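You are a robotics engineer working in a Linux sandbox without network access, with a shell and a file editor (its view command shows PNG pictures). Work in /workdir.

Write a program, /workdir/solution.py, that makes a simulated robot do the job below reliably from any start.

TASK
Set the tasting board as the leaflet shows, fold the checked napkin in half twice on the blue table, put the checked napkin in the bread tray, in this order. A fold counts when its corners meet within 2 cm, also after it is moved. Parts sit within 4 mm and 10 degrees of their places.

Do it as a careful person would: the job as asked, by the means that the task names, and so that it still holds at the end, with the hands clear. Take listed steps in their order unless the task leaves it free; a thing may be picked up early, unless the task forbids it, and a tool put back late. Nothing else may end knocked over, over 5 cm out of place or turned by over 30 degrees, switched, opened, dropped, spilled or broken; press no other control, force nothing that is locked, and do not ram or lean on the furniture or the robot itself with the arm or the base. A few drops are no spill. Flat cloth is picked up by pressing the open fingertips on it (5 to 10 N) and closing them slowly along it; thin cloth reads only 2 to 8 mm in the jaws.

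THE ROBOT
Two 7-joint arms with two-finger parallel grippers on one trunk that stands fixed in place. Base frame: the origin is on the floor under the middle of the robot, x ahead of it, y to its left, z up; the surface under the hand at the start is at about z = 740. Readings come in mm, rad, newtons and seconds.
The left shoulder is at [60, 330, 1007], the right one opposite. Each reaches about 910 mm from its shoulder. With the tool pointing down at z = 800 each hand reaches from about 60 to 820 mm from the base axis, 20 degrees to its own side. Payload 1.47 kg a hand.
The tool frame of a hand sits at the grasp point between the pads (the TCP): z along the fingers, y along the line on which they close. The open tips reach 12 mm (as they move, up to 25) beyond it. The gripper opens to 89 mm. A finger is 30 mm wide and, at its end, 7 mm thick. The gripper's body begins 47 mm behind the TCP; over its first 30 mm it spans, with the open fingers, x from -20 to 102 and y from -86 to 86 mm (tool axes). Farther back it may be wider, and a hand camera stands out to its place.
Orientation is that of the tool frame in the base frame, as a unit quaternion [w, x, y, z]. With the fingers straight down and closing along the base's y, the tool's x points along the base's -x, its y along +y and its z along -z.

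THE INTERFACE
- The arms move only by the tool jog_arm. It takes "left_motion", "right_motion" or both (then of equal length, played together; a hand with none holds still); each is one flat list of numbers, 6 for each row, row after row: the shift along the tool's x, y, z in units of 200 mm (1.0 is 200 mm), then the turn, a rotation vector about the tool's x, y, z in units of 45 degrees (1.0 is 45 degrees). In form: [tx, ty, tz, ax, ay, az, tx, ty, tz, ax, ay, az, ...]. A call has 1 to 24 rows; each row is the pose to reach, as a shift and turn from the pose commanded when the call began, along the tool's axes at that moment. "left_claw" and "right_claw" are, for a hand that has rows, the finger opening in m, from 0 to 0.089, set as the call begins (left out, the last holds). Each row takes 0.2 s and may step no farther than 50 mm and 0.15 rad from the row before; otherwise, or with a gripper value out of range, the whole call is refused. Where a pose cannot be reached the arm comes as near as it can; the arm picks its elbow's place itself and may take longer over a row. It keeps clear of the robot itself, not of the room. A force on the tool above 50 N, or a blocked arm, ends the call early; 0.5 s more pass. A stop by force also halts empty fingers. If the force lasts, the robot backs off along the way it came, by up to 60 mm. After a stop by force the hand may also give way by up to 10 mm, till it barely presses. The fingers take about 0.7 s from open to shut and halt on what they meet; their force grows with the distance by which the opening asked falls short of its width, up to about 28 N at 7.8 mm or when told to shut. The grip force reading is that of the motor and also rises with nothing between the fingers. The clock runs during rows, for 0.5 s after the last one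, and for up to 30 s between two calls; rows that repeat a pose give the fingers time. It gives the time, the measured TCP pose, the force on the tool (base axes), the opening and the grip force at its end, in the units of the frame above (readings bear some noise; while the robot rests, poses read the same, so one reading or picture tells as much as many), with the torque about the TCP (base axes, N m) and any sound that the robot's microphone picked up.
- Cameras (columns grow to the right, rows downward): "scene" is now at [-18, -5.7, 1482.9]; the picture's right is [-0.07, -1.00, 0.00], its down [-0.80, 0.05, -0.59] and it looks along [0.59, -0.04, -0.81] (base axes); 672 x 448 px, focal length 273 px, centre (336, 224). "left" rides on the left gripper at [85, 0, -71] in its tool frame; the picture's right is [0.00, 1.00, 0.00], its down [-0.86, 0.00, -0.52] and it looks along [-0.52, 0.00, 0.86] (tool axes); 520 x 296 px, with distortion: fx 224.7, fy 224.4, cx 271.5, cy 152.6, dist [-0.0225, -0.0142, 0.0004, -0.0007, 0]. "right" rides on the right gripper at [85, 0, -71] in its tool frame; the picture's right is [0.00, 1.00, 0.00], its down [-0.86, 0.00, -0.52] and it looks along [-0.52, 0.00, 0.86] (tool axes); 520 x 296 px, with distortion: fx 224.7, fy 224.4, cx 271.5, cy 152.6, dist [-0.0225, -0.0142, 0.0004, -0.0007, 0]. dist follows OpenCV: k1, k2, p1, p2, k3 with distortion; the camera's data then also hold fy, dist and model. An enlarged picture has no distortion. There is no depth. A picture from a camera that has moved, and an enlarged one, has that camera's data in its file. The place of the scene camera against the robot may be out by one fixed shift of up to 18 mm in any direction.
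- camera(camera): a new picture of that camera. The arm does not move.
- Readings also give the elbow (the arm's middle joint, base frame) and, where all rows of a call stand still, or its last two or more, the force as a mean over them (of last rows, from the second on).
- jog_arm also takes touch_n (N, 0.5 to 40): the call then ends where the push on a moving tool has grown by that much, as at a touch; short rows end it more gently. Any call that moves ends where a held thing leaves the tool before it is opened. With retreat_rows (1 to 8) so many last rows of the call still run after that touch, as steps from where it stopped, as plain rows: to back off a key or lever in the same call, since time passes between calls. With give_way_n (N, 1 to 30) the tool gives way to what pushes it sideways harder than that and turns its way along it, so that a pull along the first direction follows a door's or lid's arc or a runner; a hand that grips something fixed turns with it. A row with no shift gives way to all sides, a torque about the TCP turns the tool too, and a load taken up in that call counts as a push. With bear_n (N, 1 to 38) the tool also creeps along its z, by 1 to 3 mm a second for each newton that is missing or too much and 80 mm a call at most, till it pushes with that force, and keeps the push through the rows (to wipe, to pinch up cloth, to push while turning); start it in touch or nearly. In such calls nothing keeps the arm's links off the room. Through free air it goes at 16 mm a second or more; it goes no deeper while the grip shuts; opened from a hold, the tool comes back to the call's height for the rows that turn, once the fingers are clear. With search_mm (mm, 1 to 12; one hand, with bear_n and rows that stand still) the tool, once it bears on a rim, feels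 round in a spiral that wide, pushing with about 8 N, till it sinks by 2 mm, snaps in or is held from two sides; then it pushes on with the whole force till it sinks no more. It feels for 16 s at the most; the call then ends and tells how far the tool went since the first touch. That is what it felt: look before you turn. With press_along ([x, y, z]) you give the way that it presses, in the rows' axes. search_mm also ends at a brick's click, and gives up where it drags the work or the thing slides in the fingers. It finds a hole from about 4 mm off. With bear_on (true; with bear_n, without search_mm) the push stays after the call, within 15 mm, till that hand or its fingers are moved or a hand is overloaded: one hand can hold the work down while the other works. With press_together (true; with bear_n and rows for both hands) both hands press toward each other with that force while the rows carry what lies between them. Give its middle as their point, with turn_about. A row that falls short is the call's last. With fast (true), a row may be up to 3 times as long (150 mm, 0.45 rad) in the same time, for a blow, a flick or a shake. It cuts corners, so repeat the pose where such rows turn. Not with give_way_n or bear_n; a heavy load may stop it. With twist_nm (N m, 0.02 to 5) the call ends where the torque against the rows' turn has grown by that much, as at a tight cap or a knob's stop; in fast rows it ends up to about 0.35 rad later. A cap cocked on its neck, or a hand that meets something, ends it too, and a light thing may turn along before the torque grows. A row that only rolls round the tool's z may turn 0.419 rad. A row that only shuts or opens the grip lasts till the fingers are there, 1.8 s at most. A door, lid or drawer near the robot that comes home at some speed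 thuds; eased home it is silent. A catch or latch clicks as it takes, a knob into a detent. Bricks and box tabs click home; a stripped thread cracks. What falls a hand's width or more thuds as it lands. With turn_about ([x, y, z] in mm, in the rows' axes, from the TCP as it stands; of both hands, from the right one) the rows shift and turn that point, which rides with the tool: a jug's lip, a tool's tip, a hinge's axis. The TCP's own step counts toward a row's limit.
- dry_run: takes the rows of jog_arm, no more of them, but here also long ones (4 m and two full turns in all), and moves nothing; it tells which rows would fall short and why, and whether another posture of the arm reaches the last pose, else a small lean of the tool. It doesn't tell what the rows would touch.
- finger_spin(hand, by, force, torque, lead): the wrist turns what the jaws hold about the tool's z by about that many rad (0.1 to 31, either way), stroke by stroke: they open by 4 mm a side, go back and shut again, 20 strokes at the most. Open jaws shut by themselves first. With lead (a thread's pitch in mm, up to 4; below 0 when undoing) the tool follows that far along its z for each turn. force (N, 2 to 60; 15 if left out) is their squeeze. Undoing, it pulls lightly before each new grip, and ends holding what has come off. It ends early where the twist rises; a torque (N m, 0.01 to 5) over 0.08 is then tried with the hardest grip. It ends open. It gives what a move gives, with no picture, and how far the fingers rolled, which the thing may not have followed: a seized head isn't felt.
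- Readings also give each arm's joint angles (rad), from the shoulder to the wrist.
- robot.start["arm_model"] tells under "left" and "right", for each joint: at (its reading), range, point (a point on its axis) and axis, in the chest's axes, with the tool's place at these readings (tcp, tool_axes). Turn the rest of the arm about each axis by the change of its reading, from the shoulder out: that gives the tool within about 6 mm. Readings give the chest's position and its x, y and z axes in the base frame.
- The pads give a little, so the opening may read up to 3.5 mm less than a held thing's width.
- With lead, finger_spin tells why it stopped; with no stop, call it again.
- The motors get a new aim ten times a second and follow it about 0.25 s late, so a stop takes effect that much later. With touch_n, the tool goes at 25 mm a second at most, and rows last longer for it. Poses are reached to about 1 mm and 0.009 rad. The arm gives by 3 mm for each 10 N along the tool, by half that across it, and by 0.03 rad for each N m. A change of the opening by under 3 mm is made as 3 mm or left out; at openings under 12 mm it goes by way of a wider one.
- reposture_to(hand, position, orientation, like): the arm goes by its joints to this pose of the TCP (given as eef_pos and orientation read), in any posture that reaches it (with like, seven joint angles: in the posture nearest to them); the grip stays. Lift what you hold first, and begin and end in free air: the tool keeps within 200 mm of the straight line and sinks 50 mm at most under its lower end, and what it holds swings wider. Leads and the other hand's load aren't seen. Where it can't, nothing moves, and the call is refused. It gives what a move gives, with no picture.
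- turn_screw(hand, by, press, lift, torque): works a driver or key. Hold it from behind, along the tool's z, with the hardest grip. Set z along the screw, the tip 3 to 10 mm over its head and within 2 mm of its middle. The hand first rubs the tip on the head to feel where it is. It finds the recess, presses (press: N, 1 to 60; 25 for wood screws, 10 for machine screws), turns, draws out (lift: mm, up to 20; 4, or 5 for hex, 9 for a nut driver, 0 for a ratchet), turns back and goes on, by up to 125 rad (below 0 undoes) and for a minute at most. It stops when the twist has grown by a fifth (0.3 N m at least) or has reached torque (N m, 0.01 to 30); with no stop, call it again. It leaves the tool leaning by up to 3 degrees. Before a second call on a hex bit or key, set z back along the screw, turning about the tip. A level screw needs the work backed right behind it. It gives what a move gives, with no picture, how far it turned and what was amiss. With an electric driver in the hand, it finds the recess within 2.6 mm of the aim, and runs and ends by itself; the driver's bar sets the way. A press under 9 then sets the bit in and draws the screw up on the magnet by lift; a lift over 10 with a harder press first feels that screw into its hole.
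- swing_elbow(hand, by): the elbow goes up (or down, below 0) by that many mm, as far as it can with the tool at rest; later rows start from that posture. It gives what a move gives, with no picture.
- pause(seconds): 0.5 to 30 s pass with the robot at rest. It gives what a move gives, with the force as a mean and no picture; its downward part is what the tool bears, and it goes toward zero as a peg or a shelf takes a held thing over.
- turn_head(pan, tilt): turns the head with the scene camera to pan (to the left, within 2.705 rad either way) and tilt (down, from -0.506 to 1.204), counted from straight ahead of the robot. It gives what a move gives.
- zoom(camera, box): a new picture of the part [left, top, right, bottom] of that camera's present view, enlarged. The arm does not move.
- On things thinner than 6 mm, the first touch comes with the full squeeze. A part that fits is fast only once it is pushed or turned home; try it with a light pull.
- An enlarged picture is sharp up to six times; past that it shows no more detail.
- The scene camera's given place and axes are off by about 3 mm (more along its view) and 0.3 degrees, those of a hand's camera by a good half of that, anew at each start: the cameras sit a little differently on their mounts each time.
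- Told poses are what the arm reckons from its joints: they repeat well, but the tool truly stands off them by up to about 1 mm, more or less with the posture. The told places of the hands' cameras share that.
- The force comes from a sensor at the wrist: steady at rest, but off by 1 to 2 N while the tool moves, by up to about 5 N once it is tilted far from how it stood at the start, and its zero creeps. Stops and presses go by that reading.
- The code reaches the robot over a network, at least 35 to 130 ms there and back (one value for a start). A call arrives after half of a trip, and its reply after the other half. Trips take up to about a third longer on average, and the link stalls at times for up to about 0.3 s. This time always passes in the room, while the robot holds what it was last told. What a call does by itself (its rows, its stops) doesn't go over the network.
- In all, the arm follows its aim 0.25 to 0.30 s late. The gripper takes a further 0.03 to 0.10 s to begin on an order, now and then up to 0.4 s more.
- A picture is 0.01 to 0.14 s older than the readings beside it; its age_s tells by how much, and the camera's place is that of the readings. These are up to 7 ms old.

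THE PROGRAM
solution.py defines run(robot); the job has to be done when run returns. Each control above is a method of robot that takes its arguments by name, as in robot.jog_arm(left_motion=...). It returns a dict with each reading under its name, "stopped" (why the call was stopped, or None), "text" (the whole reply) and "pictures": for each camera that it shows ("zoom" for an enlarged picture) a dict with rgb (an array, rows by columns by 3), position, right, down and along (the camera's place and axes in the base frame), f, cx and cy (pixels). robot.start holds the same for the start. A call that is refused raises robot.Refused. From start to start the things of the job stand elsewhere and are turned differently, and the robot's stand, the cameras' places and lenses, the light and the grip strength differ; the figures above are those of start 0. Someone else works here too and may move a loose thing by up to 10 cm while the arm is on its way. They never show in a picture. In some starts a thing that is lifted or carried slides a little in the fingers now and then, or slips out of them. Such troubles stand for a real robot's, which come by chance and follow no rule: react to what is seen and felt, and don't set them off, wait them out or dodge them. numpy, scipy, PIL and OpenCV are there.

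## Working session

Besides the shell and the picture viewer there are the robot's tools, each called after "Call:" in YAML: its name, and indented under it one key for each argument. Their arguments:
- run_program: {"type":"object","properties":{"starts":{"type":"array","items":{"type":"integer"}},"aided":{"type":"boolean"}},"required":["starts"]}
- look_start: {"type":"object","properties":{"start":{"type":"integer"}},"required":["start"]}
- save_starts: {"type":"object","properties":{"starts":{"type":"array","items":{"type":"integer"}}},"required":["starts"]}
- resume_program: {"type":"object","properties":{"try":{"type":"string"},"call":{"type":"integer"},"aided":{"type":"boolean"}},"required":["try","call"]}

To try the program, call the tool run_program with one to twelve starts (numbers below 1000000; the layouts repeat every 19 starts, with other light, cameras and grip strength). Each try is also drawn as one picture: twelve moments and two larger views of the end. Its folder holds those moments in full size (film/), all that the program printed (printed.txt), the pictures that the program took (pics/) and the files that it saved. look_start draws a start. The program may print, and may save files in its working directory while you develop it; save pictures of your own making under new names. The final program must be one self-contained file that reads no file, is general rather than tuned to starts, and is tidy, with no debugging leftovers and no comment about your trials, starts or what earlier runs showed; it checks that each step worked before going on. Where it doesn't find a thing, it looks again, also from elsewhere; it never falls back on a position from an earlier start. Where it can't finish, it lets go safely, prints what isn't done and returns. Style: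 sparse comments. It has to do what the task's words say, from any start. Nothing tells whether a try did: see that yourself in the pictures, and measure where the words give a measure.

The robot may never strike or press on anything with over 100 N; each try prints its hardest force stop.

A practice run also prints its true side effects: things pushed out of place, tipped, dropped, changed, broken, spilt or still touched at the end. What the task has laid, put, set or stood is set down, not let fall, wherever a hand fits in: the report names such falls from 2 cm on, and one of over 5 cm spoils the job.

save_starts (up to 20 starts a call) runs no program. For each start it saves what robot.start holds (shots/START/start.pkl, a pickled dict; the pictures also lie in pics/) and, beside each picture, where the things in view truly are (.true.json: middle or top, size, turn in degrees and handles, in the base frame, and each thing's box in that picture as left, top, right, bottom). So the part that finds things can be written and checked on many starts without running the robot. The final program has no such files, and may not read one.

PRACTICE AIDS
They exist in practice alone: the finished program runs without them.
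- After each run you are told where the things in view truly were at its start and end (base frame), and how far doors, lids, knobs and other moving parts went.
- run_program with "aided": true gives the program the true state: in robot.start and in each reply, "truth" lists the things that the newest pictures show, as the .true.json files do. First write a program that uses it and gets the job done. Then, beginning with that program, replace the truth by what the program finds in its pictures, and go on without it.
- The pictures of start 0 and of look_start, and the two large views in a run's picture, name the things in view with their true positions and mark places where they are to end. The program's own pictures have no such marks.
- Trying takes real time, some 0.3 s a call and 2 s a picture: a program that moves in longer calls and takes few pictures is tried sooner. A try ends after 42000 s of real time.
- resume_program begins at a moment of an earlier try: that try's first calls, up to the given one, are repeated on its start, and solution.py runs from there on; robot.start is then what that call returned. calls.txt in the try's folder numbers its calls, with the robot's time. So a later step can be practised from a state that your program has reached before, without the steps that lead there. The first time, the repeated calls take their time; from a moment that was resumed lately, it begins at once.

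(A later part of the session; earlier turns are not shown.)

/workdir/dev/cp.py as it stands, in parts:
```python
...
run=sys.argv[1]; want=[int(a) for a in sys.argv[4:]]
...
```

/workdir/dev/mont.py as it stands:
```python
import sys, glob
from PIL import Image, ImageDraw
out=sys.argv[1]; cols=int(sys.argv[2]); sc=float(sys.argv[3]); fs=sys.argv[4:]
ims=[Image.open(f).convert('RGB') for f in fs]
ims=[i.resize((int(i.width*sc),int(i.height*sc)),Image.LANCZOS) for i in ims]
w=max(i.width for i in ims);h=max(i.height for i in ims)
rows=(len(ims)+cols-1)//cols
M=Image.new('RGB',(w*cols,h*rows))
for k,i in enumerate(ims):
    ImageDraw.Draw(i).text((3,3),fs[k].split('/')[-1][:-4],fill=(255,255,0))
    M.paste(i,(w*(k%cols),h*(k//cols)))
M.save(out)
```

View /workdir/runs/204_start278/film.png

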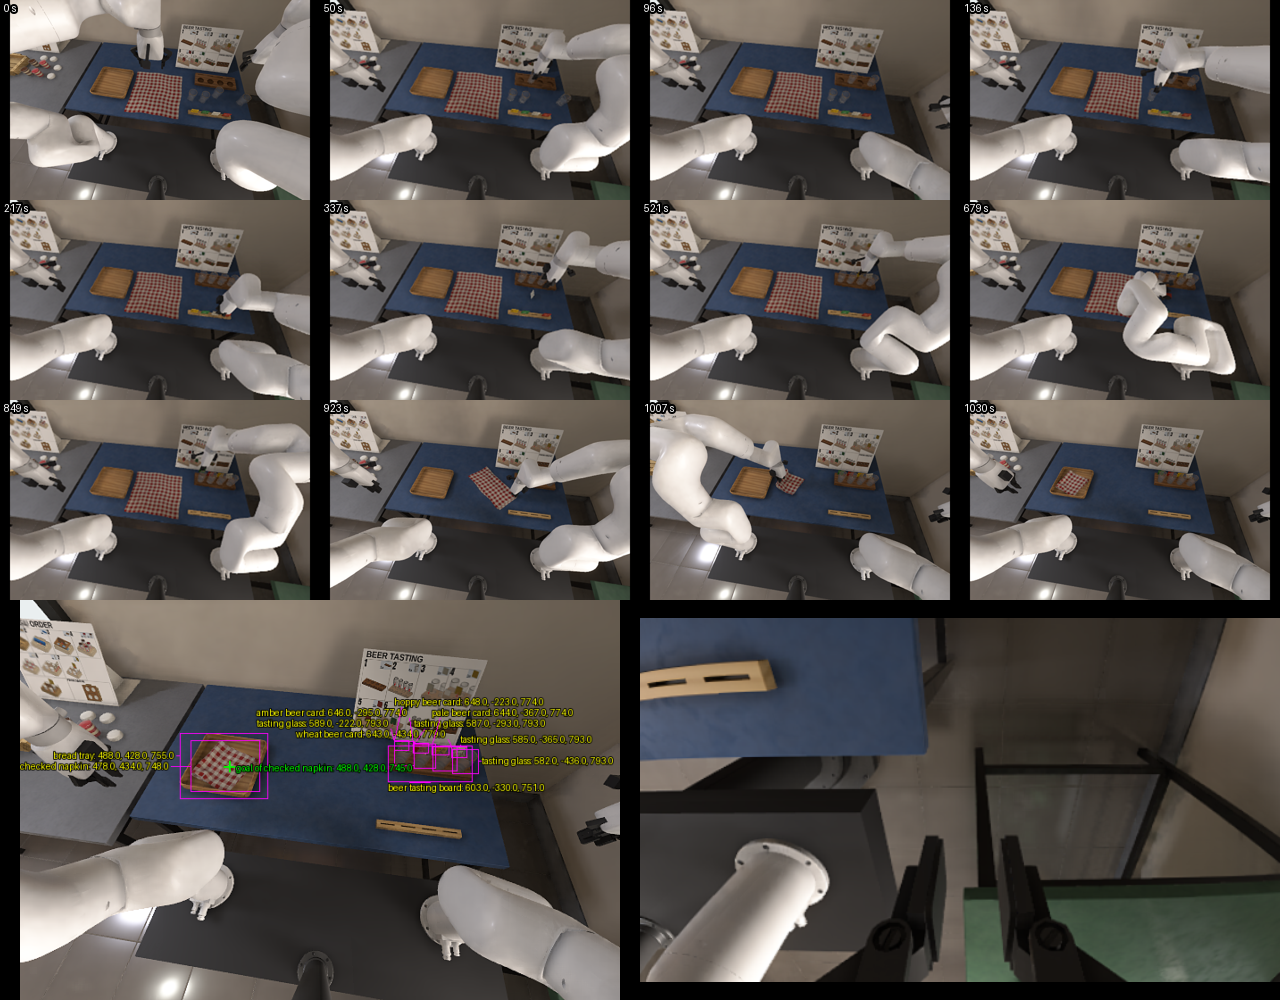

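```bash
cd /workdir && sed -n 1,3p runs/204_start278/calls.txt; awk '{print}' runs/204_start278/calls.txt | cut -c1-150 | sed -n 115,235p; ls runs/204_start278/pics | grep png | tr '\n' ' ' | cut -c1-1500; cat dev/cp.py
```

```text
1 5.4 s jog_arm
2 6.5 s jog_arm
3 11.9 s jog_arm
115 153.1 s jog_arm
116 153.2 s camera
117 154.3 s jog_arm
118 155.3 s jog_arm
119 157.4 s jog_arm
120 159.0 s jog_arm
121 160.7 s jog_arm
122 162.0 s jog_arm
123 162.2 s zoom
124 165.2 s jog_arm
125 166.4 s reposture_to
126 166.6 s zoom
127 166.7 s zoom
128 166.8 s zoom
129 166.9 s zoom
130 168.9 s jog_arm
131 174.3 s jog_arm
132 175.3 s jog_arm
133 176.6 s jog_arm
134 176.7 s zoom
135 177.7 s jog_arm
136 177.9 s zoom
137 178.9 s jog_arm
138 179.9 s jog_arm
139 181.7 s jog_arm
140 183.3 s jog_arm
141 184.6 s jog_arm
142 185.1 s jog_arm
143 185.9 s jog_arm
144 187.8 s jog_arm
145 189.0 s jog_arm
146 194.5 s jog_arm
147 195.5 s jog_arm
148 195.6 s zoom
149 195.7 s zoom
150 195.8 s zoom
151 195.9 s zoom
152 197.9 s jog_arm
153 201.5 s jog_arm
154 203.3 s jog_arm
155 204.4 s jog_arm
156 204.4 s zoom
157 205.5 s jog_arm
158 210.9 s jog_arm
159 212.2 s jog_arm
160 212.3 s zoom
161 213.3 s jog_arm
162 213.4 s zoom
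163 214.4 s jog_arm
164 215.5 s jog_arm
165 216.6 s jog_arm
166 217.6 s jog_arm
167 219.4 s jog_arm
168 221.0 s jog_arm
169 222.2 s jog_arm
170 226.0 s jog_arm
171 226.8 s jog_arm
172 228.5 s jog_arm
173 229.7 s jog_arm
174 233.5 s jog_arm
175 235.0 s reposture_to
176 235.1 s zoom
177 235.2 s zoom
178 235.3 s zoom
179 235.4 s zoom
180 237.4 s jog_arm
181 240.2 s jog_arm
182 241.4 s jog_arm
183 242.5 s jog_arm
184 242.6 s zoom
185 243.6 s jog_arm
186 246.2 s jog_arm
187 247.4 s jog_arm
188 247.5 s zoom
189 248.6 s jog_arm
190 250.6 s jog_arm
191 251.9 s jog_arm
192 252.0 s zoom
193 253.0 s jog_arm
194 254.0 s jog_arm
195 255.2 s jog_arm
196 255.3 s zoom
197 256.5 s jog_arm
198 260.6 s jog_arm
199 261.8 s jog_arm
200 262.6 s jog_arm
201 264.1 s jog_arm
202 265.5 s jog_arm
203 266.4 s jog_arm
204 268.2 s jog_arm
205 270.6 s jog_arm
206 275.5 s jog_arm
207 277.5 s jog_arm
208 279.1 s jog_arm
209 280.6 s jog_arm
210 286.0 s jog_arm
211 288.9 s jog_arm
212 290.1 s jog_arm
213 290.2 s zoom
214 291.1 s jog_arm
215 292.1 s jog_arm
216 293.4 s jog_arm
217 294.2 s jog_arm
218 295.6 s jog_arm
219 297.0 s jog_arm
220 297.9 s jog_arm
221 299.5 s jog_arm
222 301.9 s jog_arm
223 304.4 s jog_arm
224 306.2 s jog_arm
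225 307.9 s jog_arm
226 309.3 s jog_arm
227 310.1 s jog_arm
228 311.4 s jog_arm
229 311.5 s zoom
230 313.1 s jog_arm
231 314.1 s jog_arm
232 316.4 s jog_arm
233 317.6 s jog_arm
234 319.2 s jog_arm
235 320.6 s jog_arm
000_left.png 000_right.png 000_scene.png 007_zoom.png 008_zoom.png 009_zoom.png 010_zoom.png 015_right.png 016_right.png 019_zoom.png 020_zoom.png 021_zoom.png 022_zoom.png 027_zoom.png 032_right.png 035_right.png 039_right.png 050_zoom.png 053_zoom.png 054_zoom.png 055_zoom.png 056_zoom.png 061_zoom.png 066_right.png 069_right.png 073_right.png 084_zoom.png 086_zoom.png 087_zoom.png 088_zoom.png 089_zoom.png 095_zoom.png 099_right.png 103_right.png 106_right.png 117_zoom.png 120_zoom.png 121_zoom.png 122_zoom.png 123_zoom.png 128_zoom.png 132_right.png 136_right.png 139_right.png 147_zoom.png 151_zoom.png 152_zoom.png 153_zoom.png 154_zoom.png 160_zoom.png 162_zoom.png 176_zoom.png 177_zoom.png 178_zoom.png 179_zoom.png 184_zoom.png 189_zoom.png 191_zoom.png 207_zoom.png 208_zoom.png 209_zoom.png 210_zoom.png 216_zoom.png 220_zoom.png 224_zoom.png 229_zoom.png 248_zoom.png 265_zoom.png 285_zoom.png 287_zoom.png 300_right.png 317_zoom.png 374_zoom.png 377_zoom.png 378_zoom.png 379_zoom.png 380_zoom.png 385_zoom.png 387_zoom.png 402_right.png 418_zoom.png 445_zoom.png 449_zoom.png 450_zoom.png 451_zoom.png 452_zoom.png 457_zoom.png 459_zoom.png 469_zoom.png 470_zoom.png 471_zoom.png 472_zoom.png 478_zoom.png 482_zoom.png 484_zoom.png 488_zoom.png 492_zoom.png 510_zoom.png 527_zoom.png 546_zoom.png 548_zoom.png 561_right.png 568_zoom.png 580_zoom.png 583_zoom.png 584_zoom.png 585_zoom.png 586_zoom.png 592_zoom.png 594_zoom.png 608_zoom.png 609_zoom.png 610_zoom.png 611_zoom.png
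import sys,glob,subprocess
run=sys.argv[1]; want=[int(a) for a in sys.argv[4:]]
Z=iter(sorted(f for f in glob.glob(f'/workdir/runs/{run}/pics/*.png') if '/000_' not in f)); out={}
for l in open(f'/workdir/runs/{run}/calls.txt'):
    w=l.split()
    if len(w)>3 and w[3] in('zoom','camera'): out[int(w[0])]=next(Z)
print({k:out[k].split('/')[-1] for k in want})
subprocess.run(['python','/workdir/dev/mont.py','/tmp/m.png',sys.argv[2],sys.argv[3]]+[out[k] for k in want])
```

```bash
cd /workdir && grep -n "^def \|^class \|    def " src/sight.py src/core.py; sed -n '/^def fit_card/,/^def [a-z_]*(/p' src/sight.py; sed -n '/^def card_to_slot/,/^class /p' src/sight.py | head -70
```

```text
src/sight.py:14:def is_table(rgb):
src/sight.py:19:def is_wood(rgb):
src/sight.py:24:def blobs(mask, least):
src/sight.py:29:def hull(mask):
src/sight.py:36:def table_top(rgb):
src/sight.py:42:def has_colour(rgb, colour):
src/sight.py:53:def fit_edges(view, centre, angle, marks, reaches, play=0.5):
src/sight.py:73:def outline_marks(view, centre, angle, size):
src/sight.py:83:def find_block(view, size, top, name, least=0.55):
src/sight.py:102:class Board:
src/sight.py:105:    def __init__(self, centre, angle):
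src/sight.py:111:    def distance(self, p):
src/sight.py:115:    def fitted(self, view, radius=0, play=0.5):
src/sight.py:133:def goldness(rgb):
src/sight.py:137:def find_rims(view, centre, radius):
src/sight.py:155:def fit_rim(view, centre, reach, tolerance):
src/sight.py:174:def standing_card(view, patch):
src/sight.py:183:def stands_out(view, top, angle, colour):
src/sight.py:190:def fit_card(view, top, angle, colour):
src/sight.py:192:    def level(along, across):
src/sight.py:208:def card_face(view, near, colour):
src/sight.py:216:def fit_flat_card(view, face, colour):
src/sight.py:233:def wide_grips(view, face):
src/sight.py:249:def stripe_end(view, p, along, mix, play, reach=16):
src/sight.py:261:def card_to_slot(view, foot, outward, board, k):
src/sight.py:278:def find_board(view, before):
src/sight.py:291:class Survey:
src/sight.py:294:    def __init__(self, arms, board=None):
src/sight.py:312:    def through_glasses(self, view):
src/sight.py:316:    def find_leaflet(self, rgb):
src/sight.py:322:    def find_rack(self, rgb):
src/sight.py:333:    def add(self, view):
src/sight.py:353:    def lying_glasses(self, view):
src/sight.py:369:    def loose_glasses(self, filled):
src/sight.py:372:    def search(self, arms, found):
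src/sight.py:383:    def value(self, image, p):
src/core.py:26:class Failed(Exception):
src/core.py:32:def unit(v):
src/core.py:37:def heading(angle):
src/core.py:41:def bearing(v):
src/core.py:45:def at_height(p, z):
src/core.py:49:def apart(p, q):
src/core.py:53:def wrap(angle, near=0.0, period=2 * PI):
src/core.py:57:def pose(p, yaw, lean=(0.0, 0.0)):
src/core.py:65:def shifted(P, offset):
src/core.py:69:def axes(P):
src/core.py:74:def tip_reach(opening):
src/core.py:80:def middle_yaw(p):
src/core.py:85:def wrist_yaw(yaw, p):
src/core.py:89:def within_reach(hand, p, yaw, below=0.0, lean=np.zeros(3)):
src/core.py:101:def fingertips_at(p, yaw, opening, lean=(0.0, 0.0)):
src/core.py:111:class View:
src/core.py:114:    def __init__(self, picture, shift=0.0, camera=None):
src/core.py:123:    def project(self, points):
src/core.py:134:    def at_height(self, p, z):
src/core.py:138:    def sees(self, points, margin=1.0):
src/core.py:142:    def sample(self, points, image=None):
src/core.py:148:def grid(origin, u, us, v, vs):
src/core.py:153:def span(low, high, step=1.0):
src/core.py:157:def peak(values):
src/core.py:167:def robust_solve(A, b, scale):
src/core.py:176:def channels(rgb):
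src/core.py:180:def fingertip_shift(view, pictures):
src/core.py:201:def colour_gain(rgb):
src/core.py:211:class Arms:
src/core.py:214:    def __init__(self, robot):
src/core.py:228:    def tcp(self, hand):
src/core.py:231:    def tool(self, hand):
src/core.py:235:    def width(self, hand):
src/core.py:238:    def holds(self, hand):
src/core.py:241:    def force(self, hand):
src/core.py:244:    def torque(self, hand):
src/core.py:247:    def pose(self, hand):
src/core.py:255:    def rows(self, hand, path):
src/core.py:261:    def play(self, paths, claws=None, retries=2, **options):
src/core.py:284:    def follow(self, routes, claws=None, step=40.0, rest=0, **options):
src/core.py:297:    def move(self, goals, claws=None, **options):
src/core.py:300:    def shift_by(self, hands, offset, claws=None, **options):
src/core.py:303:    def grip(self, claws, rest=3):
src/core.py:306:    def touch_down(self, goals):
src/core.py:313:    def park(self, hands=HANDS, yaws=None):
src/core.py:333:    def look(self, camera, around=None, radius=0.0, tiles=1):
src/core.py:359:    def find(self, finder, hand, ys, view=None):
src/core.py:373:    def calibrate_hand(self, hand):
src/core.py:382:    def calibrate_scene(self, view, seen, true):
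def fit_card(view, top, angle, colour):
    """The middle and direction of a standing card's top edge, seen edge-on from above; or None."""
    def level(along, across):
        points = grid(top, heading(away), along, heading(away + PI / 2), across)
        return np.log(view.sample(points) + 6) @ CARDS[colour]

    away, fall = wrap(angle, bearing(top - view.eye), PI), -np.array(CARDS[colour])
    sides = [([u, s * 1.5, 0], s * Y, fall) for s in (-1, 1) for u in span(-16, 14, 2)]
    end = [([CARD_WIDTH / 2, v, 0], X, fall) for v in span(-0.8, 0.8, 0.2)]
    across = ndimage.gaussian_filter1d(level(span(-12, 8), span(-15, 15, 0.5)).mean(0), 2)
    top = top + (peak(across) / 2 - 15) * heading(away + PI / 2)
    top, away, _ = fit_edges(view, top, away, sides, (3,), 1.2)
    along = level(span(0, 45, 0.5), span(-0.5, 0.5, 0.5)).mean(1)
    top = top + (np.argmax(along < np.median(along[:16]) - 0.25) / 2 - CARD_WIDTH / 2) * heading(away)
    top, away, on_edges = fit_edges(view, top, away, sides + end, (2.5, 2), 1.2)
    return (top, wrap(away, angle, PI)) if len(on_edges) >= 24 and stands_out(view, top, away, colour) else None


def card_face(view, near, colour):
def card_to_slot(view, foot, outward, board, k):
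    """The shift and turn that take a card, which stands on the wood beside its slot, over that slot.

    Both are measured at their ends that face the camera; `outward` points that way along the card.
    """
    past_card = [(foot + d * outward - board.centre) @ board.along for d in span(25, 48, 0.5)]
    front = [([u, -BOARD_SIZE[1] / 2, 0], -Y, [-0.5, 0, 0.5]) for u in past_card if abs(u) < 146]
    board = Board(*fit_edges(view, board.centre, board.angle, front, (6, 2))[:2])
    turn = wrap(board.angle - bearing(outward), 0, PI)
    along = heading(bearing(outward) + turn)
    card = foot + CARD_WIDTH / 2 * outward
    for reach in (27, 16):
        card = stripe_end(view, card, outward, list(CARDS.values())[k], 3, reach)
    slot = stripe_end(view, board.slots[k] + 23 * along, along, [-0.5, -0.5, 0], 0)
    return (slot - 23 * along) - (card - CARD_WIDTH / 2 * outward), turn


def find_board(view, before):
    """The board in a picture from afar; `before` is where it was last seen, or None."""
    centre, angle = find_block(view, BOARD_SIZE, BOARD_TOP, "board", 0.4)
    if before:
        guesses = [Board(centre, wrap(angle, before.angle, PI)), before]
    else:
        guesses = [Board(centre, angle), Board(centre, angle + PI)]
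    board, support = max((guess.fitted(view, 10, 1.0) for guess in guesses), key=lambda fit: fit[1])
    if support < (25 if before else 45):  # glasses in the wells hide many of its edges
        raise Failed("the board is not in sight")
    return board


class Survey:
```

```bash
cd /workdir && grep -E "zoom|camera" runs/204_start278/calls.txt | awk '$1>225 && $1<380 {printf "%s ",$1}'; echo; python - <<'E'
import subprocess
cs=[int(l.split()[0]) for l in open('/workdir/runs/204_start278/calls.txt') if len(l.split())>3 and l.split()[3] in('zoom','camera')]
w=[c for c in cs if 183<c<330][:12]
print(w)
subprocess.run(['python','dev/cp.py','204_start278','4','0.6']+[str(c) for c in w])
E
```

```text
229 247 249 261 277 331 334 335 336 337 342 344 357 373 
{184: '216_zoom.png', 188: '220_zoom.png', 192: '224_zoom.png', 196: '229_zoom.png', 213: '248_zoom.png', 229: '265_zoom.png', 247: '285_zoom.png', 249: '287_zoom.png', 261: '300_right.png', 277: '317_zoom.png'}
[184, 188, 192, 196, 213, 229, 247, 249, 261, 277]
```

View /tmp/m.png

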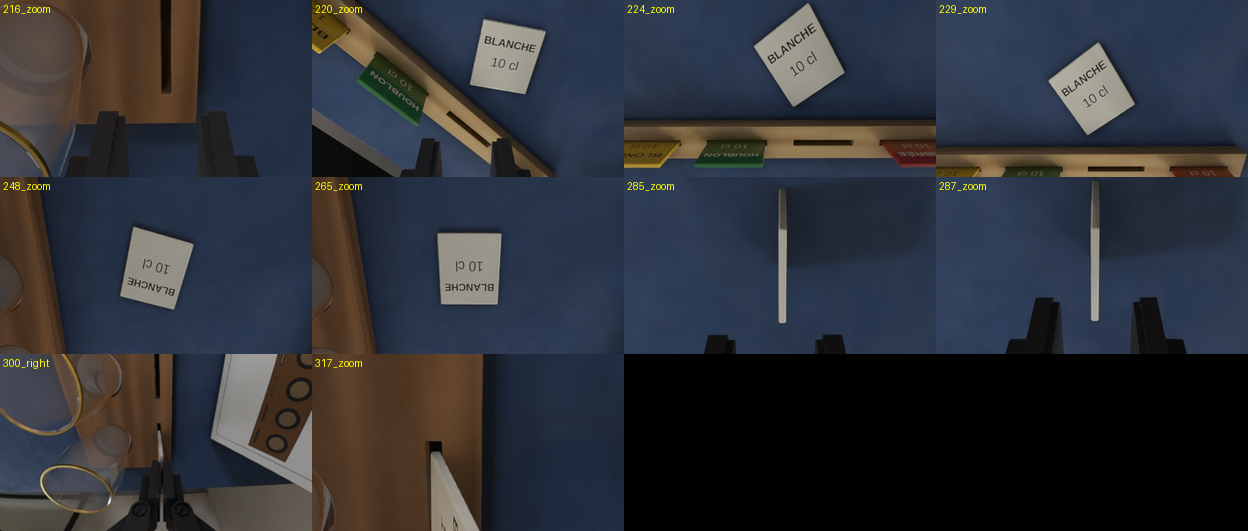

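```bash
cd /workdir && python dev/cp.py 204_start278 2 1.2 261 277 331 357; sed -n 250,335p runs/204_start278/calls.txt | awk '{printf "%s:%s%s ",$1,$2,($4=="jog_arm"?"":"["$4"]")}'; cat dev/m_card.py dev/logged.py
```

```text
{261: '300_right.png', 277: '317_zoom.png', 331: '374_zoom.png', 357: '402_right.png'}
250:344.3 251:345.3 252:346.3 253:347.4 254:349.1 255:350.8 256:352.0 257:357.5 258:362.9 259:364.4 260:365.4 261:365.5[camera] 262:366.6 263:367.6 264:368.7 265:369.7 266:370.8 267:372.4 268:374.1 269:375.2 270:377.1 271:378.1 272:379.1 273:380.1 274:381.2 275:382.3 276:383.9 277:384.0[zoom] 278:384.9 279:385.9 280:386.9 281:388.0 282:389.0 283:390.5 284:392.2 285:393.2 286:394.2 287:395.3 288:396.3 289:397.3 290:398.9 291:400.5 292:401.5 293:402.6 294:403.6 295:404.6 296:405.7 297:407.2 298:408.8 299:409.9 300:410.9 301:411.9 302:413.0 303:414.0 304:415.5 305:417.1 306:418.2 307:419.2 308:420.2 309:421.3 310:422.3 311:423.9 312:425.5 313:426.6 314:427.8 315:428.8 316:429.9 317:430.9 318:432.5 319:434.1 320:435.1 321:436.2 322:437.2 323:438.2 324:439.3 325:440.8 326:442.5 327:443.5 328:445.1 329:446.1 330:447.4 331:447.5[zoom] 332:451.6 333:453.6[reposture_to] 334:453.8[zoom] 335:453.9[zoom] 

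_ff=fit_flat_card
def fit_flat_card(v,f,c):
    r=_ff(v,f,c); print('face',f.mean(0)[:2].round(),len(f),r and round(math.degrees(r[1]))); return r
def resumed_arms(robot):
    arms=Arms(Logged(Resumed(robot)))
    arms.yaw[R]=wrist_yaw(arms.pose(R)[3],arms.tcp(R))
    rise(arms); arms.move({R:pose([470,-420,1030],PI)},{R:89},rest=3)
    for c in ('scene',R): arms.gain[c]=colour_gain(robot.camera(camera=c)['pictures'][c]['rgb'])
    arms.calibrate_hand(R); return arms
def run(robot):
    arms=resumed_arms(robot)
    arms.park([R],{R:1.5*PI}); t=truth(robot,'beer tasting board')
    board=Board(at_height(t['centre'],BOARD_TOP),math.radians(t['yaw']))
    seen=Survey(arms,board); arms.calibrate_scene(seen.view,seen.board.wells+seen.board.slots,board.wells+board.slots)
    k=int(open('/tmp/card_k').read())
    try: attempt(arms, lambda failures: place_card(arms, Survey(arms,board), k, failures), 2); arms.park([R]); print('DONE')
    except Failed as e: print('FAILED',e)


class Logged:
    def __init__(s, robot):
        s.r = robot; s.f = open('log.txt', 'w'); s.n = 0; s.start = robot.start; s.Refused = robot.Refused
    def __getattr__(s, k):
        fn = getattr(s.r, k)
        def call(**a):
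            import sys
            fr = sys._getframe(1); names = []
            while fr and len(names) < 4 and fr.f_code.co_name != 'run':
                if fr.f_code.co_name not in ('play', 'follow', 'move', 'shift_by', '<lambda>', 'attempt', '<listcomp>', '<dictcomp>'): names.append(fr.f_code.co_name)
                fr = fr.f_back
            r = fn(**a); s.n += 1
            t = f"{s.n} {k[:6]} {'<'.join(names)}"
            for h in ('left', 'right'):
                if h + '_motion' in a and h + '_eef_pos' in r:
                    t += f" | {h[0]} {np.round(r[h+'_eef_pos'],1).tolist()} F{np.round(r[h+'_wrist_force'],1).tolist()} w{r[h+'_width']}"
            if r.get('stopped'): t += ' STOP ' + r['stopped'][:70]
            s.f.write(t + '\n'); s.f.flush()
            return r
        return call
```

View /tmp/m.png

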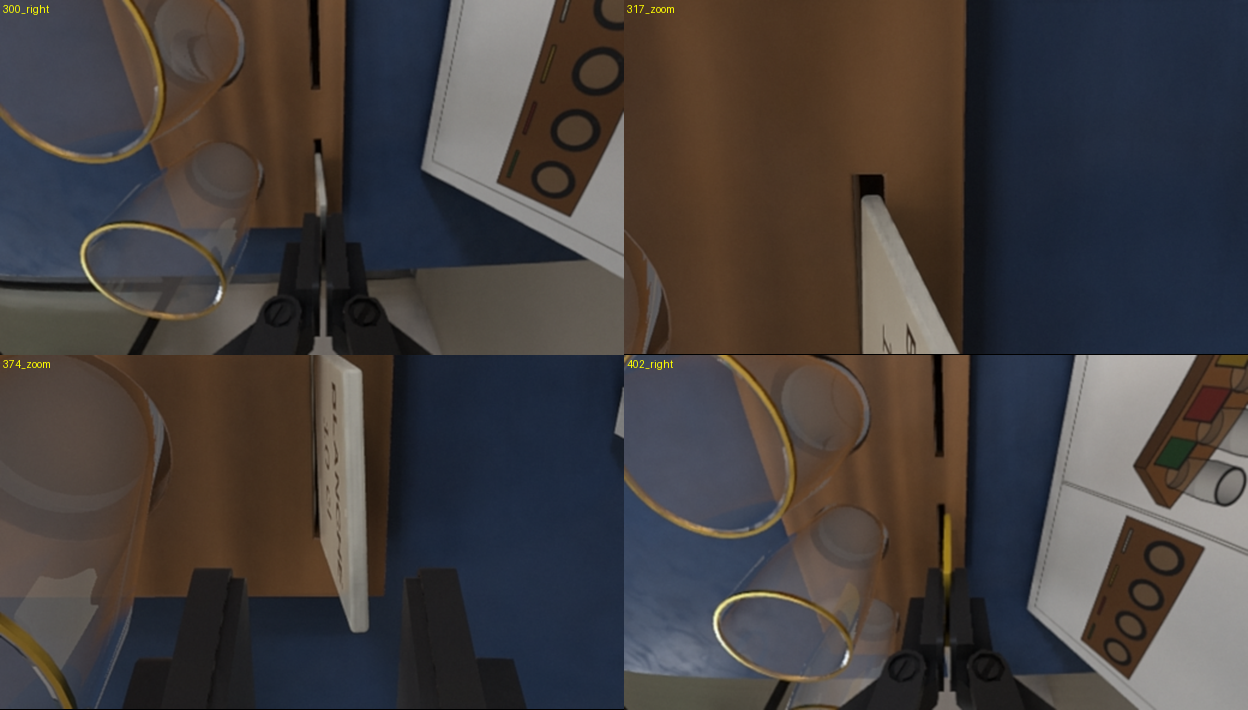

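```bash
cd /workdir && sed -n 1,131p src/sight.py; sed -n '/^def stripe_end/,/^def card_to_slot/p' src/sight.py; cat dev/off.py; cat runs/204_start278/pics/300_right.json; cat runs/204_start278/pics/402_right.json
```

```text
# ---------------------------------------------------------------- seeing the board and its parts

BOARD_SIZE, BOARD_TOP, SEAT = (296.0, 108.0), 762.0, 749.0
PLACES = (-108.0, -36.0, 36.0, 108.0)
RIM_RADIUS, RIM_HEIGHT = 24.8, 86.3
CARD_WIDTH, CARD_HEIGHT, RACK_SEAT = 44.0, 50.0, 745.0
WIDE = 78.0
# the cards in the leaflet's order, each with the mix of log colours that brings it out
CARDS = {"white": (0, 0.3, 0.7), "yellow": (0.3, 1, -0.8), "red": (1, -1, 0), "green": (-0.75, 1, -0.25)}


def is_table(rgb):
    r, g, b = channels(rgb)
    return (b > 1.3 * r) & (b > 1.15 * g)


def is_wood(rgb):
    r, g, b = channels(rgb)
    return (r > 1.3 * b) & (g > 1.08 * b) & (r < 2.2 * g)


def blobs(mask, least):
    labels = ndimage.label(mask)[0]
    return [labels == i for i in 1 + np.flatnonzero(np.bincount(labels.ravel())[1:] > least)]


def hull(mask):
    filled = np.zeros(mask.shape, np.uint8)
    if mask.any():
        cv2.fillConvexPoly(filled, cv2.convexHull(cv2.findNonZero(mask.astype(np.uint8))), 1)
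    return filled > 0


def table_top(rgb):
    """The table with all that stands on it, in a picture from above."""
    blue = ndimage.binary_opening(is_table(rgb), iterations=2)
    return hull(np.any([np.zeros_like(blue)] + blobs(blue, blue.sum() / 20), 0))


def has_colour(rgb, colour):
    r, g, b = channels(rgb)
    if colour == "white":
        return (r < 1.14 * g) & (b > 0.79 * g) & (b < 1.12 * g) & (g > 72)
    if colour == "yellow":
        return (b < 0.47 * g) & (r > g) & (r < 1.42 * g) & (g > 50)
    if colour == "red":
        return (r > 1.8 * g) & (r > 50)
    return (g > 1.1 * r) & (g > 1.2 * b)


def fit_edges(view, centre, angle, marks, reaches, play=0.5):
    """Shifts and turns a model till its marks lie on edges; also returns the normals of those that do.

    A mark is a point, its outward normal and the mix of log colours that rises across it.
    """
    points, normals, mixes = (np.array(m, float) for m in zip(*marks))
    for reach in reaches:
        turn = Rotation.from_rotvec(angle * UP)
        p, n, steps = turn.apply(points), turn.apply(normals), span(-reach, reach, 0.2)
        colours = np.log(view.sample(centre + p[:, None] + steps[:, None] * n[:, None]) + 6)
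        rise = ndimage.gaussian_filter1d((colours * mixes[:, None]).sum(2), 3, axis=1, order=1)
        clear = (rise.max(1) > 0.015) & view.sees(centre + p, 4)
        if clear.sum() < 12:
            return centre, angle, n[:0]
        found = np.array([peak(r) for r in rise]) * 0.2 - reach
        change, good = robust_solve(np.c_[n[:, :2], np.cross(p, n)[:, 2]][clear], found[clear], play)
        centre, angle = centre + [*change[:2], 0], angle + change[2]
    return centre, angle, n[clear][good]


def outline_marks(view, centre, angle, size):
    """Marks on the silhouette of a wooden block that stands on the table, its top's middle at `centre`."""
    marks = []
    for n, t, depth, length in ((X, Y, *size), (-X, Y, *size), (Y, X, *size[::-1]), (-Y, X, *size[::-1])):
        facing = (view.eye - centre) @ heading(angle + bearing(n)) > depth / 2
        edge = n * depth / 2 + facing * (TABLE - centre[2]) * UP
        marks += [(edge + s * t, n, [-0.5, 0, 0.5]) for s in span(24 - length / 2, length / 2 - 24, 6)]
    return marks


def find_block(view, size, top, name, least=0.55):
    """Middle and turn of the wooden block of that size on the blue table."""
    points = grid((top + TABLE) / 2 * UP, X, span(100, 1000, 4), Y, span(-850, 850, 4))
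    rgb = view.sample(points)
    wood = (is_wood(rgb) & table_top(rgb)).astype(np.float32)
    table = is_table(rgb).astype(np.float32)
    offsets = grid(np.zeros(3), X, span(-220, 220, 4), Y, span(-220, 220, 4))
    best = (0.0, None, None)
    for angle in span(0, PI, PI / 45):
        out = np.max([np.abs(offsets @ heading(angle + a)) - s / 2 for a, s in zip((0, PI / 2), size)], 0)
        inside, band = (m.astype(np.float32) / m.sum() for m in (out < 0, (out > 6) & (out < 26)))
        score = cv2.filter2D(wood, -1, inside - band) + 0.3 * cv2.filter2D(table, -1, band)
        if score.max() > best[0]:
            best = (score.max(), at_height(points.reshape(-1, 3)[score.argmax()], top), angle)
    if best[0] < least:
        raise Failed(f"the {name} is not in sight")
    return best[1:]


class Board:
    """The tasting board: `along` runs from the first place to the last, `front` to the slots."""

    def __init__(self, centre, angle):
        self.centre, self.angle = centre, angle
        self.along, self.front = heading(angle), heading(angle - PI / 2)
        self.wells = [centre + u * self.along - 16 * self.front for u in PLACES]
        self.slots = [centre + u * self.along + 40 * self.front for u in PLACES]

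    def distance(self, p):
        """How far p is outside the board's outline."""
        return np.max([abs((p - self.centre) @ a) - s / 2 for a, s in zip((self.along, self.front), BOARD_SIZE)], 0)

    def fitted(self, view, radius=0, play=0.5):
        """The board set on its outline, wells and slots, from guesses within `radius` of this one.

        Also returns its support: the geometric mean of the numbers of marks that fix it along and across.
        """
        dark = [1 / 3] * 3
        marks = outline_marks(view, self.centre, self.angle, BOARD_SIZE)
        for place in PLACES:
            marks += [([place, 16, 0] + 23.5 * heading(a), heading(a), dark) for a in span(0, 6.1, PI / 14)]
            marks += [([place + u, s * 2.25 - 40, 0], s * Y, dark) for u in span(-20, 20, 2.5) for s in (-1, 1)]
            marks += [([place + s * 23, v - 40, 0], s * X, dark) for v in span(-1.2, 1.2, 0.3) for s in (-1, 1)]
        steps, fits = span(-radius, radius, 10), []
        for guess in grid(self.centre, self.along, steps, self.front, steps).reshape(-1, 3):
            centre, angle, normals = fit_edges(view, guess, self.angle, marks, (9, 4, 2 + play), play)
            fits.append((Board(centre, angle), abs(np.linalg.det((normals.T @ normals)[:2, :2])) ** 0.5))
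        return max(fits, key=lambda fit: fit[1])

def stripe_end(view, p, along, mix, play, reach=16):
    """The end of a level stripe of card thickness that runs back from near p, within `play` to the side."""
    across, us, vs = np.cross(UP, along), span(-reach, reach - 6, 0.2), span(-play - 2.6, play + 2.6, 0.2)
    level = np.log(view.sample(grid(p, along, us, across, vs)) + 20) @ mix
    rise = ndimage.gaussian_filter1d(level[10:45].mean(0), 2, order=1)
    side = 13 + peak(rise[5:-21] - rise[21:-5])
    fall = -ndimage.gaussian_filter1d(level[:, round(side) - 3:round(side) + 4].mean(1), 2, order=1)
    if fall.max() < 0.02:
        raise Failed("the card is not beside its slot")
    return p + (us[0] + 0.2 * peak(fall)) * along + (vs[0] + 0.2 * side) * across


def card_to_slot(view, foot, outward, board, k):
import sys,json,glob,math,numpy as np,cv2
sys.path.insert(0,'/workdir/dev')
def use(*fs):
    g=sys._getframe(1).f_globals
    for f in fs: exec(compile(open(f'/workdir/src/{f}.py').read(),f,'exec'),g)
    globals().update({k:v for k,v in g.items() if k[0]!='_'})
def pic(f):
    j=json.load(open(f[:-4]+'.json')); j['rgb']=cv2.imread(f)[...,::-1].copy(); return j
def zooms(run): return sorted(glob.glob(f'/workdir/runs/{run}/pics/*zoom.png'))
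def view(f,cam,shift=0.0):
    v=View(pic(f),shift); v.rgb*=colour_gain(pic(f.rsplit('/',1)[0]+f'/000_{cam}.png')['rgb']); return v
def show(ims,cols=None,name='m'):
    ims=[np.clip(i,0,255).astype(np.uint8) for i in ims]; ims=[np.dstack([i]*3) if i.ndim==2 else i for i in ims]
    cols=cols or len(ims); h=max(i.shape[0] for i in ims); w=max(i.shape[1] for i in ims); M=np.zeros((h*-(-len(ims)//cols),w*cols,3),np.uint8)
    for k,i in enumerate(ims): M[h*(k//cols):h*(k//cols)+i.shape[0],w*(k%cols):w*(k%cols)+i.shape[1]]=i
    cv2.imwrite(f'/workdir/pics/{name}.png',M[...,::-1])
MOUNT=np.array([[0,1,0],[-0.857,0,-0.516],[-0.516,0,0.857]])
def tool_of(v): 
    u,_,w=np.linalg.svd(v.axes.T@MOUNT); return u@w
def hand_view(f,shift):
    v=view(f,'right'); R=tool_of(v); tcp=v.eye-R@[85,0,-71]; v.eye=v.eye+R@shift; return v,tcp,R
def mosaics(run):
    Z=[f for f in zooms(run) if pic(f)['position'][2]>1400]; out=[]; i=0
    while i+3<len(Z):
        P=[pic(f) for f in Z[i:i+4]]
        if len({p['f'] for p in P})==1 and abs(P[0]['cx']-P[1]['cx']-672)<3:
            v=View(dict(P[0],rgb=np.vstack([np.hstack([P[0]['rgb'],P[1]['rgb']]),np.hstack([P[2]['rgb'],P[3]['rgb']])]))); v.rgb*=colour_gain(pic(f'/workdir/runs/{run}/pics/000_scene.png')['rgb']); v.name=Z[i][-12:-9]; out.append(v); i+=4
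        else: i+=1
    return out
class Fake:
    def __init__(s,v): s.v=v
    def park(s,*a,**k): pass
    def look(s,*a,**k): return s.v
    def find(s,f,h,y,v=None): return f(v or s.v)
def call_pics(run):
    """call number -> picture file"""
    out={}; Z=iter(sorted(f for f in glob.glob(f'/workdir/runs/{run}/pics/*.png') if '/000_' not in f))
    for l in open(f'/workdir/runs/{run}/log.txt'):
        w=l.split()
        if w[1] in('zoom','camera'): out[int(w[0])]=(next(Z),w[2])
    return out
def draw_board(v,b,col=(0,255,0),im=None,sc=1):
    im=np.ascontiguousarray(np.clip(cv2.resize(v.rgb,None,fx=sc,fy=sc),0,255).astype(np.uint8)) if im is None else im
    P=[w+23.5*heading(a) for w in b.wells for a in span(0,6.2,.3)]+[s+u*b.along for s in b.slots for u in(-23,0,23)]
    P+=[b.centre+u*b.along+s*54*b.front for u in span(-148,148,18.5) for s in(-1,1)]+[b.centre+s*148*b.along+u*b.front for u in span(-54,54,12) for s in(-1,1)]
    for p in v.project(np.array(P)): cv2.circle(im,tuple(int(x) for x in np.clip(p*sc,-99,9999)),1,col,-1)
    return im
def cal(run,hand='right',n=9):
    C=call_pics(run); f0=f'/workdir/runs/{run}/pics/000_{hand}.png'; v=view(f0,hand); T=tool_of(v); v.eye=np.array([85.,0,-71]); v.axes=v.axes@T
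    fs=[f0]+[f for f,w in C.values() if ('calibrate' in w or 'middle_line' in w) and f.endswith(hand+'.png')][:2 if hand=='right' else 1]
    return fingertip_shift(v,[view(f,hand).rgb for f in fs[:n]])
{"position": [645.5, -361.4, 903.7], "right": [0.9991, -0.0428, -0.0042], "down": [-0.0346, -0.8577, 0.5132], "along": [-0.0254, -0.5125, -0.8583], "f": 224.7, "cx": 271.5, "cy": 152.6, "fy": 224.4, "dist": [-0.0225, -0.0142, 0.0004, -0.0007, 0], "model": "radial", "age_s": 0.122}{"position": [648.1, -282.8, 904.0], "right": [0.9994, -0.0355, -0.0049], "down": [-0.0278, -0.8554, 0.5173], "along": [-0.0225, -0.5168, -0.8559], "f": 224.7, "cx": 271.5, "cy": 152.6, "fy": 224.4, "dist": [-0.0225, -0.0142, 0.0004, -0.0007, 0], "model": "radial", "age_s": 0.104}
```

```bash
cd /workdir && sed -n 1,25p src/core.py; sed -n 55,147p src/core.py; sed -n 211,392p src/core.py
```

```text
"""Set the tasting board, fold the napkin in half twice and put it in the bread tray.

Lengths are in mm and angles in rad, in the base frame.
"""
import contextlib
import itertools
import math

import cv2
import numpy as np
from scipy import ndimage, sparse
from scipy.sparse.csgraph import dijkstra
from scipy.spatial import KDTree
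from scipy.spatial.transform import Rotation

PI = math.pi
X, Y, UP = np.eye(3)
HANDS = L, R = "left", "right"
TABLE = 740.0
OPEN = 89.0  # the widest opening
SHUT = 24.6  # how far the shut fingertips stand beyond the TCP
SHOULDERS = {"left": np.array([60.0, 330.0, 1007.0]), "right": np.array([60.0, -330.0, 1007.0])}
ELBOW_OUT = [-0.25, -0.55, -0.6, 2.48, -0.33, 1.15]




def pose(p, yaw, lean=(0.0, 0.0)):
    """Tool pose: place, turn about the vertical and the way in which the fingertips swing.

    At yaw 0 the jaws close along y and the hand's camera is on the robot's side.
    """
    return np.array([p[0], p[1], p[2], yaw, lean[0], lean[1]], float)


def shifted(P, offset):
    return P + np.r_[offset, np.zeros(6 - len(offset))]


def axes(P):
    tilt = Rotation.from_rotvec([P[5], -P[4], 0.0])
    return (tilt * Rotation.from_rotvec([0.0, 0.0, P[3]])).as_matrix() @ np.diag([-1.0, 1.0, -1.0])


def tip_reach(opening):
    """How far the fingertips stand beyond the TCP."""
    return float(np.interp(opening, [0, 10, 20, 30, 40, 50, 60, 70, 89],
                           [SHUT, 25.2, 25.3, 25.0, 24.3, 23.2, 21.4, 19.0, 12.5]))


def middle_yaw(p):
    """The yaw in the middle of the right wrist's range at p."""
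    return PI + 0.2 + bearing(p[:3] - SHOULDERS["right"])


def wrist_yaw(yaw, p):
    return wrap(yaw, middle_yaw(p))


def within_reach(hand, p, yaw, below=0.0, lean=np.zeros(3)):
    """The pose with the point `below` the TCP at p, leaning farther outward as the reach demands."""
    out = unit(at_height(p - SHOULDERS[hand], 0))
    for more in span(0, 0.4, 0.005):
        P, outward = pose(p, yaw, lean + more * out), lean @ out + more
        down = axes(P)[:, 2]
        wrist = p - (below + 247) * down - 76 * (out * math.cos(outward) + UP * math.sin(outward))
        if np.linalg.norm(wrist - SHOULDERS[hand]) < 632:
            break
    return shifted(P, -below * down)


def fingertips_at(p, yaw, opening, lean=(0.0, 0.0)):
    """The pose that puts the lowest edge of the fingertips at p."""
    P = pose(p, yaw, lean)
    tool = axes(P)
    corner = -13 * np.sign(tool[2, 0]) if abs(tool[2, 0]) > 0.03 else 0.0
    return shifted(P, -tool @ [corner, 0, tip_reach(opening)])


# ---------------------------------------------------------------- pictures

class View:
    """A picture with its camera's place, corrected by `shift`."""

    def __init__(self, picture, shift=0.0, camera=None):
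        self.camera = camera
        self.rgb = np.asarray(picture["rgb"], np.float32)
        self.eye = np.array(picture["position"], float) + shift
        self.axes = np.array([picture[k] for k in ("right", "down", "along")], float)
        self.focus = np.array([picture["f"], picture.get("fy") or picture["f"]], float)
        self.centre = np.array([picture["cx"], picture["cy"]], float)
        self.dist = picture.get("dist")

    def project(self, points):
        d = (np.asarray(points, float) - self.eye) @ self.axes.T
        x, y = np.moveaxis(d[..., :2] / np.maximum(d[..., 2:], 1e-3), -1, 0)
        if self.dist is not None:
            k1, k2, p1, p2, k3 = self.dist
            r2 = np.minimum(x * x + y * y, 2.5)
            k = 1 + r2 * (k1 + r2 * (k2 + r2 * k3))
            x, y = (x * k + 2 * p1 * x * y + p2 * (r2 + 2 * x * x),
                    y * k + p1 * (r2 + 2 * y * y) + 2 * p2 * x * y)
        return np.stack([x, y], -1) * self.focus + self.centre

    def at_height(self, p, z):
        """The point at height z that is seen in the same direction as p."""
        return self.eye + (p - self.eye) * (z - self.eye[2]) / (p[..., 2:] - self.eye[2])

    def sees(self, points, margin=1.0):
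        uv = self.project(points)
        return np.all((uv >= margin) & (uv <= np.array(self.rgb.shape[1::-1]) - margin), -1)

    def sample(self, points, image=None):
        """What the picture shows at a two-dimensional array of points; zero outside it."""
        uv = np.clip(self.project(points) - 0.5, -9, 9999).astype(np.float32)
        return cv2.remap(self.rgb if image is None else image, uv[..., 0], uv[..., 1], cv2.INTER_LINEAR)


class Arms:
    """Moves the hands by poses in the base frame and takes calibrated pictures."""

    def __init__(self, robot):
        self.robot = robot
        self.last = robot.start
        self.yaw = {h: PI + s * self.last[h + "_joint angles"][6] for h, s in zip(HANDS, (1, -1))}
        self.lens = {c: self.last["pictures"][c] for c in HANDS + ("scene",)}
        self.gain = {c: colour_gain(p["rgb"]) for c, p in self.lens.items()}
        self.shift = {c: np.zeros(3) for c in self.lens}
        self.asked = {h: self.width(h) for h in HANDS}
        self.mount, self.open_jaws, self.sightings = {}, {}, []
        for h in HANDS:
            view, tool = View(self.lens[h]), self.tool(h)
            self.mount[h] = ((view.eye - self.tcp(h)) @ tool, view.axes @ tool)
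            self.open_jaws[h] = [view.rgb]

    def tcp(self, hand):
        return np.array(self.last[hand + "_eef_pos"], float)

    def tool(self, hand):
        w, x, y, z = self.last[hand + "_orientation"]
        return Rotation.from_quat([x, y, z, w]).as_matrix()

    def width(self, hand):
        return self.last[hand + "_width"]

    def holds(self, hand):
        return self.width(hand) > self.asked[hand] + (3 if self.asked[hand] else 1)

    def force(self, hand):
        return np.array(self.last[hand + "_wrist_force"], float)

    def torque(self, hand):
        return np.array(self.last[hand + "_ft_torque"], float) * 1000

    def pose(self, hand):
        tool = self.tool(hand)
        down = tool[:, 2]
        lean = down[:2] * math.acos(np.clip(-down[2], -1, 1)) / max(math.hypot(*down[:2]), 1e-9)
        upright = Rotation.from_rotvec([-lean[1], lean[0], 0]).apply(-tool[:, 0])
        self.yaw[hand] = wrap(bearing(upright), self.yaw[hand])
        return pose(self.tcp(hand), self.yaw[hand], lean)

    def rows(self, hand, path):
        tcp, tool = self.tcp(hand), self.tool(hand)
        rows = [np.r_[(P[:3] - tcp) @ tool / 200, Rotation.from_matrix(tool.T @ axes(P)).as_rotvec() / (PI / 4)]
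                for P in path]
        return [float(v) for v in np.ravel(rows)]

    def play(self, paths, claws=None, retries=2, **options):
        """Runs equally long paths, a pose for each row. Returns why they were stopped, or None."""
        call = dict(options)
        for h, path in paths.items():
            call[h + "_motion"] = self.rows(h, path[:24])
            if claws and h in claws:
                call[h + "_claw"], self.asked[h] = claws[h] / 1000, claws[h]
        self.last = self.robot.jog_arm(**call)
        off = np.array([[(np.linalg.norm(self.tcp(h) - P[:3]), 50 * np.linalg.norm(self.tool(h) - axes(P)))
                         for P in path[:24]] for h, path in paths.items()]).max(0)
        reached = off[-1].max() < 12
        done = len(off) if reached else np.argmin(off.sum(1))
        for h, path in paths.items():
            self.yaw[h] = path[min(done, len(off) - 1)][3]
        if self.last["stopped"]:
            if not options:
                raise Failed(f"an arm was stopped: {self.last['stopped']}")
            return self.last["stopped"]
        if not (reached or options or retries):
            raise Failed("an arm does not reach its goal")
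        rest = {h: path[24 if options else done:] for h, path in paths.items()}
        return self.play(rest, claws, retries - (not reached), **options) if all(rest.values()) else None

    def follow(self, routes, claws=None, step=40.0, rest=0, **options):
        """Takes the hands together through their waypoints, then waits for `rest` rows."""
        now = {h: self.pose(h) for h in routes}
        paths = {h: [] for h in routes}
        for goals in zip(*routes.values()):
            change = {h: g - now[h] for h, g in zip(routes, goals)}
            count = max(math.ceil(max(np.linalg.norm(c[:3]) / step, (abs(c[3]) + np.linalg.norm(c[4:])) / 0.13, 1))
                        for c in change.values())
            for h, c in change.items():
                paths[h] += [now[h] + c * i / count for i in range(1, count + 1)]
                now[h] = now[h] + c
        return self.play({h: p + p[-1:] * rest for h, p in paths.items()}, claws, **options)

    def move(self, goals, claws=None, **options):
        return self.follow({h: [g] for h, g in goals.items()}, claws, **options)

    def shift_by(self, hands, offset, claws=None, **options):
        return self.move({h: shifted(self.pose(h), offset) for h in hands}, claws, **options)

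    def grip(self, claws, rest=3):
        self.shift_by(claws, [0, 0, 0], claws, rest=rest)

    def touch_down(self, goals):
        """Lowers the hands, one after the other, till the fingertips touch."""
        self.move({h: shifted(P, 11 * UP) for h, P in goals.items()})
        for h, P in goals.items():
            if not self.move({h: shifted(P, -10 * UP)}, touch_n=2.5):
                raise Failed("no surface under the fingertips")

    def park(self, hands=HANDS, yaws=None):
        """Takes the hands up and to the sides, out of the scene camera's way."""
        routes = {}
        for h in hands:
            now = self.pose(h)
            aside = pose([260, 600 if h == L else -600, 960], (yaws or {}).get(h, PI))
            routes[h] = [pose(at_height(now, max(now[2], 900)), now[3]), aside]
        with contextlib.suppress(Failed):
            self.follow(routes)
        for h, (_, aside) in routes.items():
            if abs(self.last[h + "_joint angles"][0] - ELBOW_OUT[0]) > 0.3 or apart(self.tcp(h), aside) > 12:
                roll = (aside[3] - PI) * (1 if h == L else -1) - 0.64
                with contextlib.suppress(self.robot.Refused):
                    self.last = self.robot.reposture_to(
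                        hand=h, position=aside[:3].tolist(), like=ELBOW_OUT + [float(roll)],
                        orientation=np.roll(Rotation.from_matrix(axes(aside)).as_quat(), 1).tolist())
            if apart(self.tcp(h), aside) > 12:
                raise Failed(f"the {h} arm does not get out of the way")
            self.yaw[h] = aside[3]

    def look(self, camera, around=None, radius=0.0, tiles=1):
        """A picture; if `around` is given, enlarged to what lies within `radius` of those points."""
        guess = View(self.lens[camera], self.shift[camera])
        if camera in HANDS:
            place, turn = self.mount[camera]
            guess.eye = self.tcp(camera) + self.tool(camera) @ (place + self.shift[camera])
            guess.axes = turn @ self.tool(camera).T
        if around is None:
            picture = self.robot.camera(camera=camera)["pictures"][camera]
        else:
            square = np.reshape(around, (-1, 1, 3)) + radius * np.array([X + Y, X - Y, Y - X, -X - Y])
            size = np.array(guess.rgb.shape[1::-1])
            uv = np.clip(guess.project(square).reshape(-1, 2), 0, size)
            share = np.clip((np.ptp(uv, axis=0) / size).max(), 1 / 6, 1) / tiles
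            grain = math.gcd(*size) if tiles > 1 else size[0]
            tile = np.round(size * math.ceil(share * grain) / grain)
            first = np.clip((uv.min(0) + uv.max(0) - tile * tiles) // 2, 0, size - tile * tiles)
            boxes = [[np.r_[first + tile * [i, j], first + tile * [i + 1, j + 1]].astype(int).tolist()
                      for i in range(tiles)] for j in range(tiles)]
            parts = [[self.robot.zoom(camera=camera, box=b)["pictures"]["zoom"] for b in row] for row in boxes]
            picture = dict(parts[0][0], rgb=np.vstack([np.hstack([p["rgb"] for p in row]) for row in parts]))
        shift = self.tool(camera) @ self.shift[camera] if camera in HANDS else self.shift[camera]
        view = View(picture, shift, camera)
        view.rgb *= self.gain[camera]
        return view

    def find(self, finder, hand, ys, view=None):
        """What `finder` makes of the scene camera's picture or, failing that, of the hand's from high up at `ys`."""
        try:
            return finder(view or self.look("scene"))
        except Failed:
            for y in ys:
                self.move({hand: pose([500, y + 150, 1130], 1.5 * PI)}, {hand: OPEN}, rest=2)
                try:
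                    with contextlib.suppress(Failed):
                        return finder(self.look(hand))
                finally:
                    self.park([hand])
            raise

    def calibrate_hand(self, hand):
        """Ties a hand's camera to its fingertips, by this and all earlier pictures of the wide open jaws."""
        self.open_jaws[hand].append(self.look(hand).rgb)
        view = View(self.lens[hand])
        view.eye, view.axes = self.mount[hand]
        shift, share = fingertip_shift(view, self.open_jaws[hand])
        if share > 0.4:
            self.shift[hand] = shift

    def calibrate_scene(self, view, seen, true):
        """Corrects the scene camera's place by all the points that a hand's camera has measured too."""
        if view.camera != "scene":
            return
        self.sightings += [(np.eye(3) - np.outer(*[unit(s - view.eye)] * 2), t) for s, t in zip(seen, true)]
        A = np.vstack([across for across, _ in self.sightings] + [0.03 * np.eye(3)])
        b = np.concatenate([across @ (p - view.eye) for across, p in self.sightings] + [np.zeros(3)])
        self.shift["scene"] = view.eye + robust_solve(A, b, 1.5)[0] - self.lens["scene"]["position"]
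```

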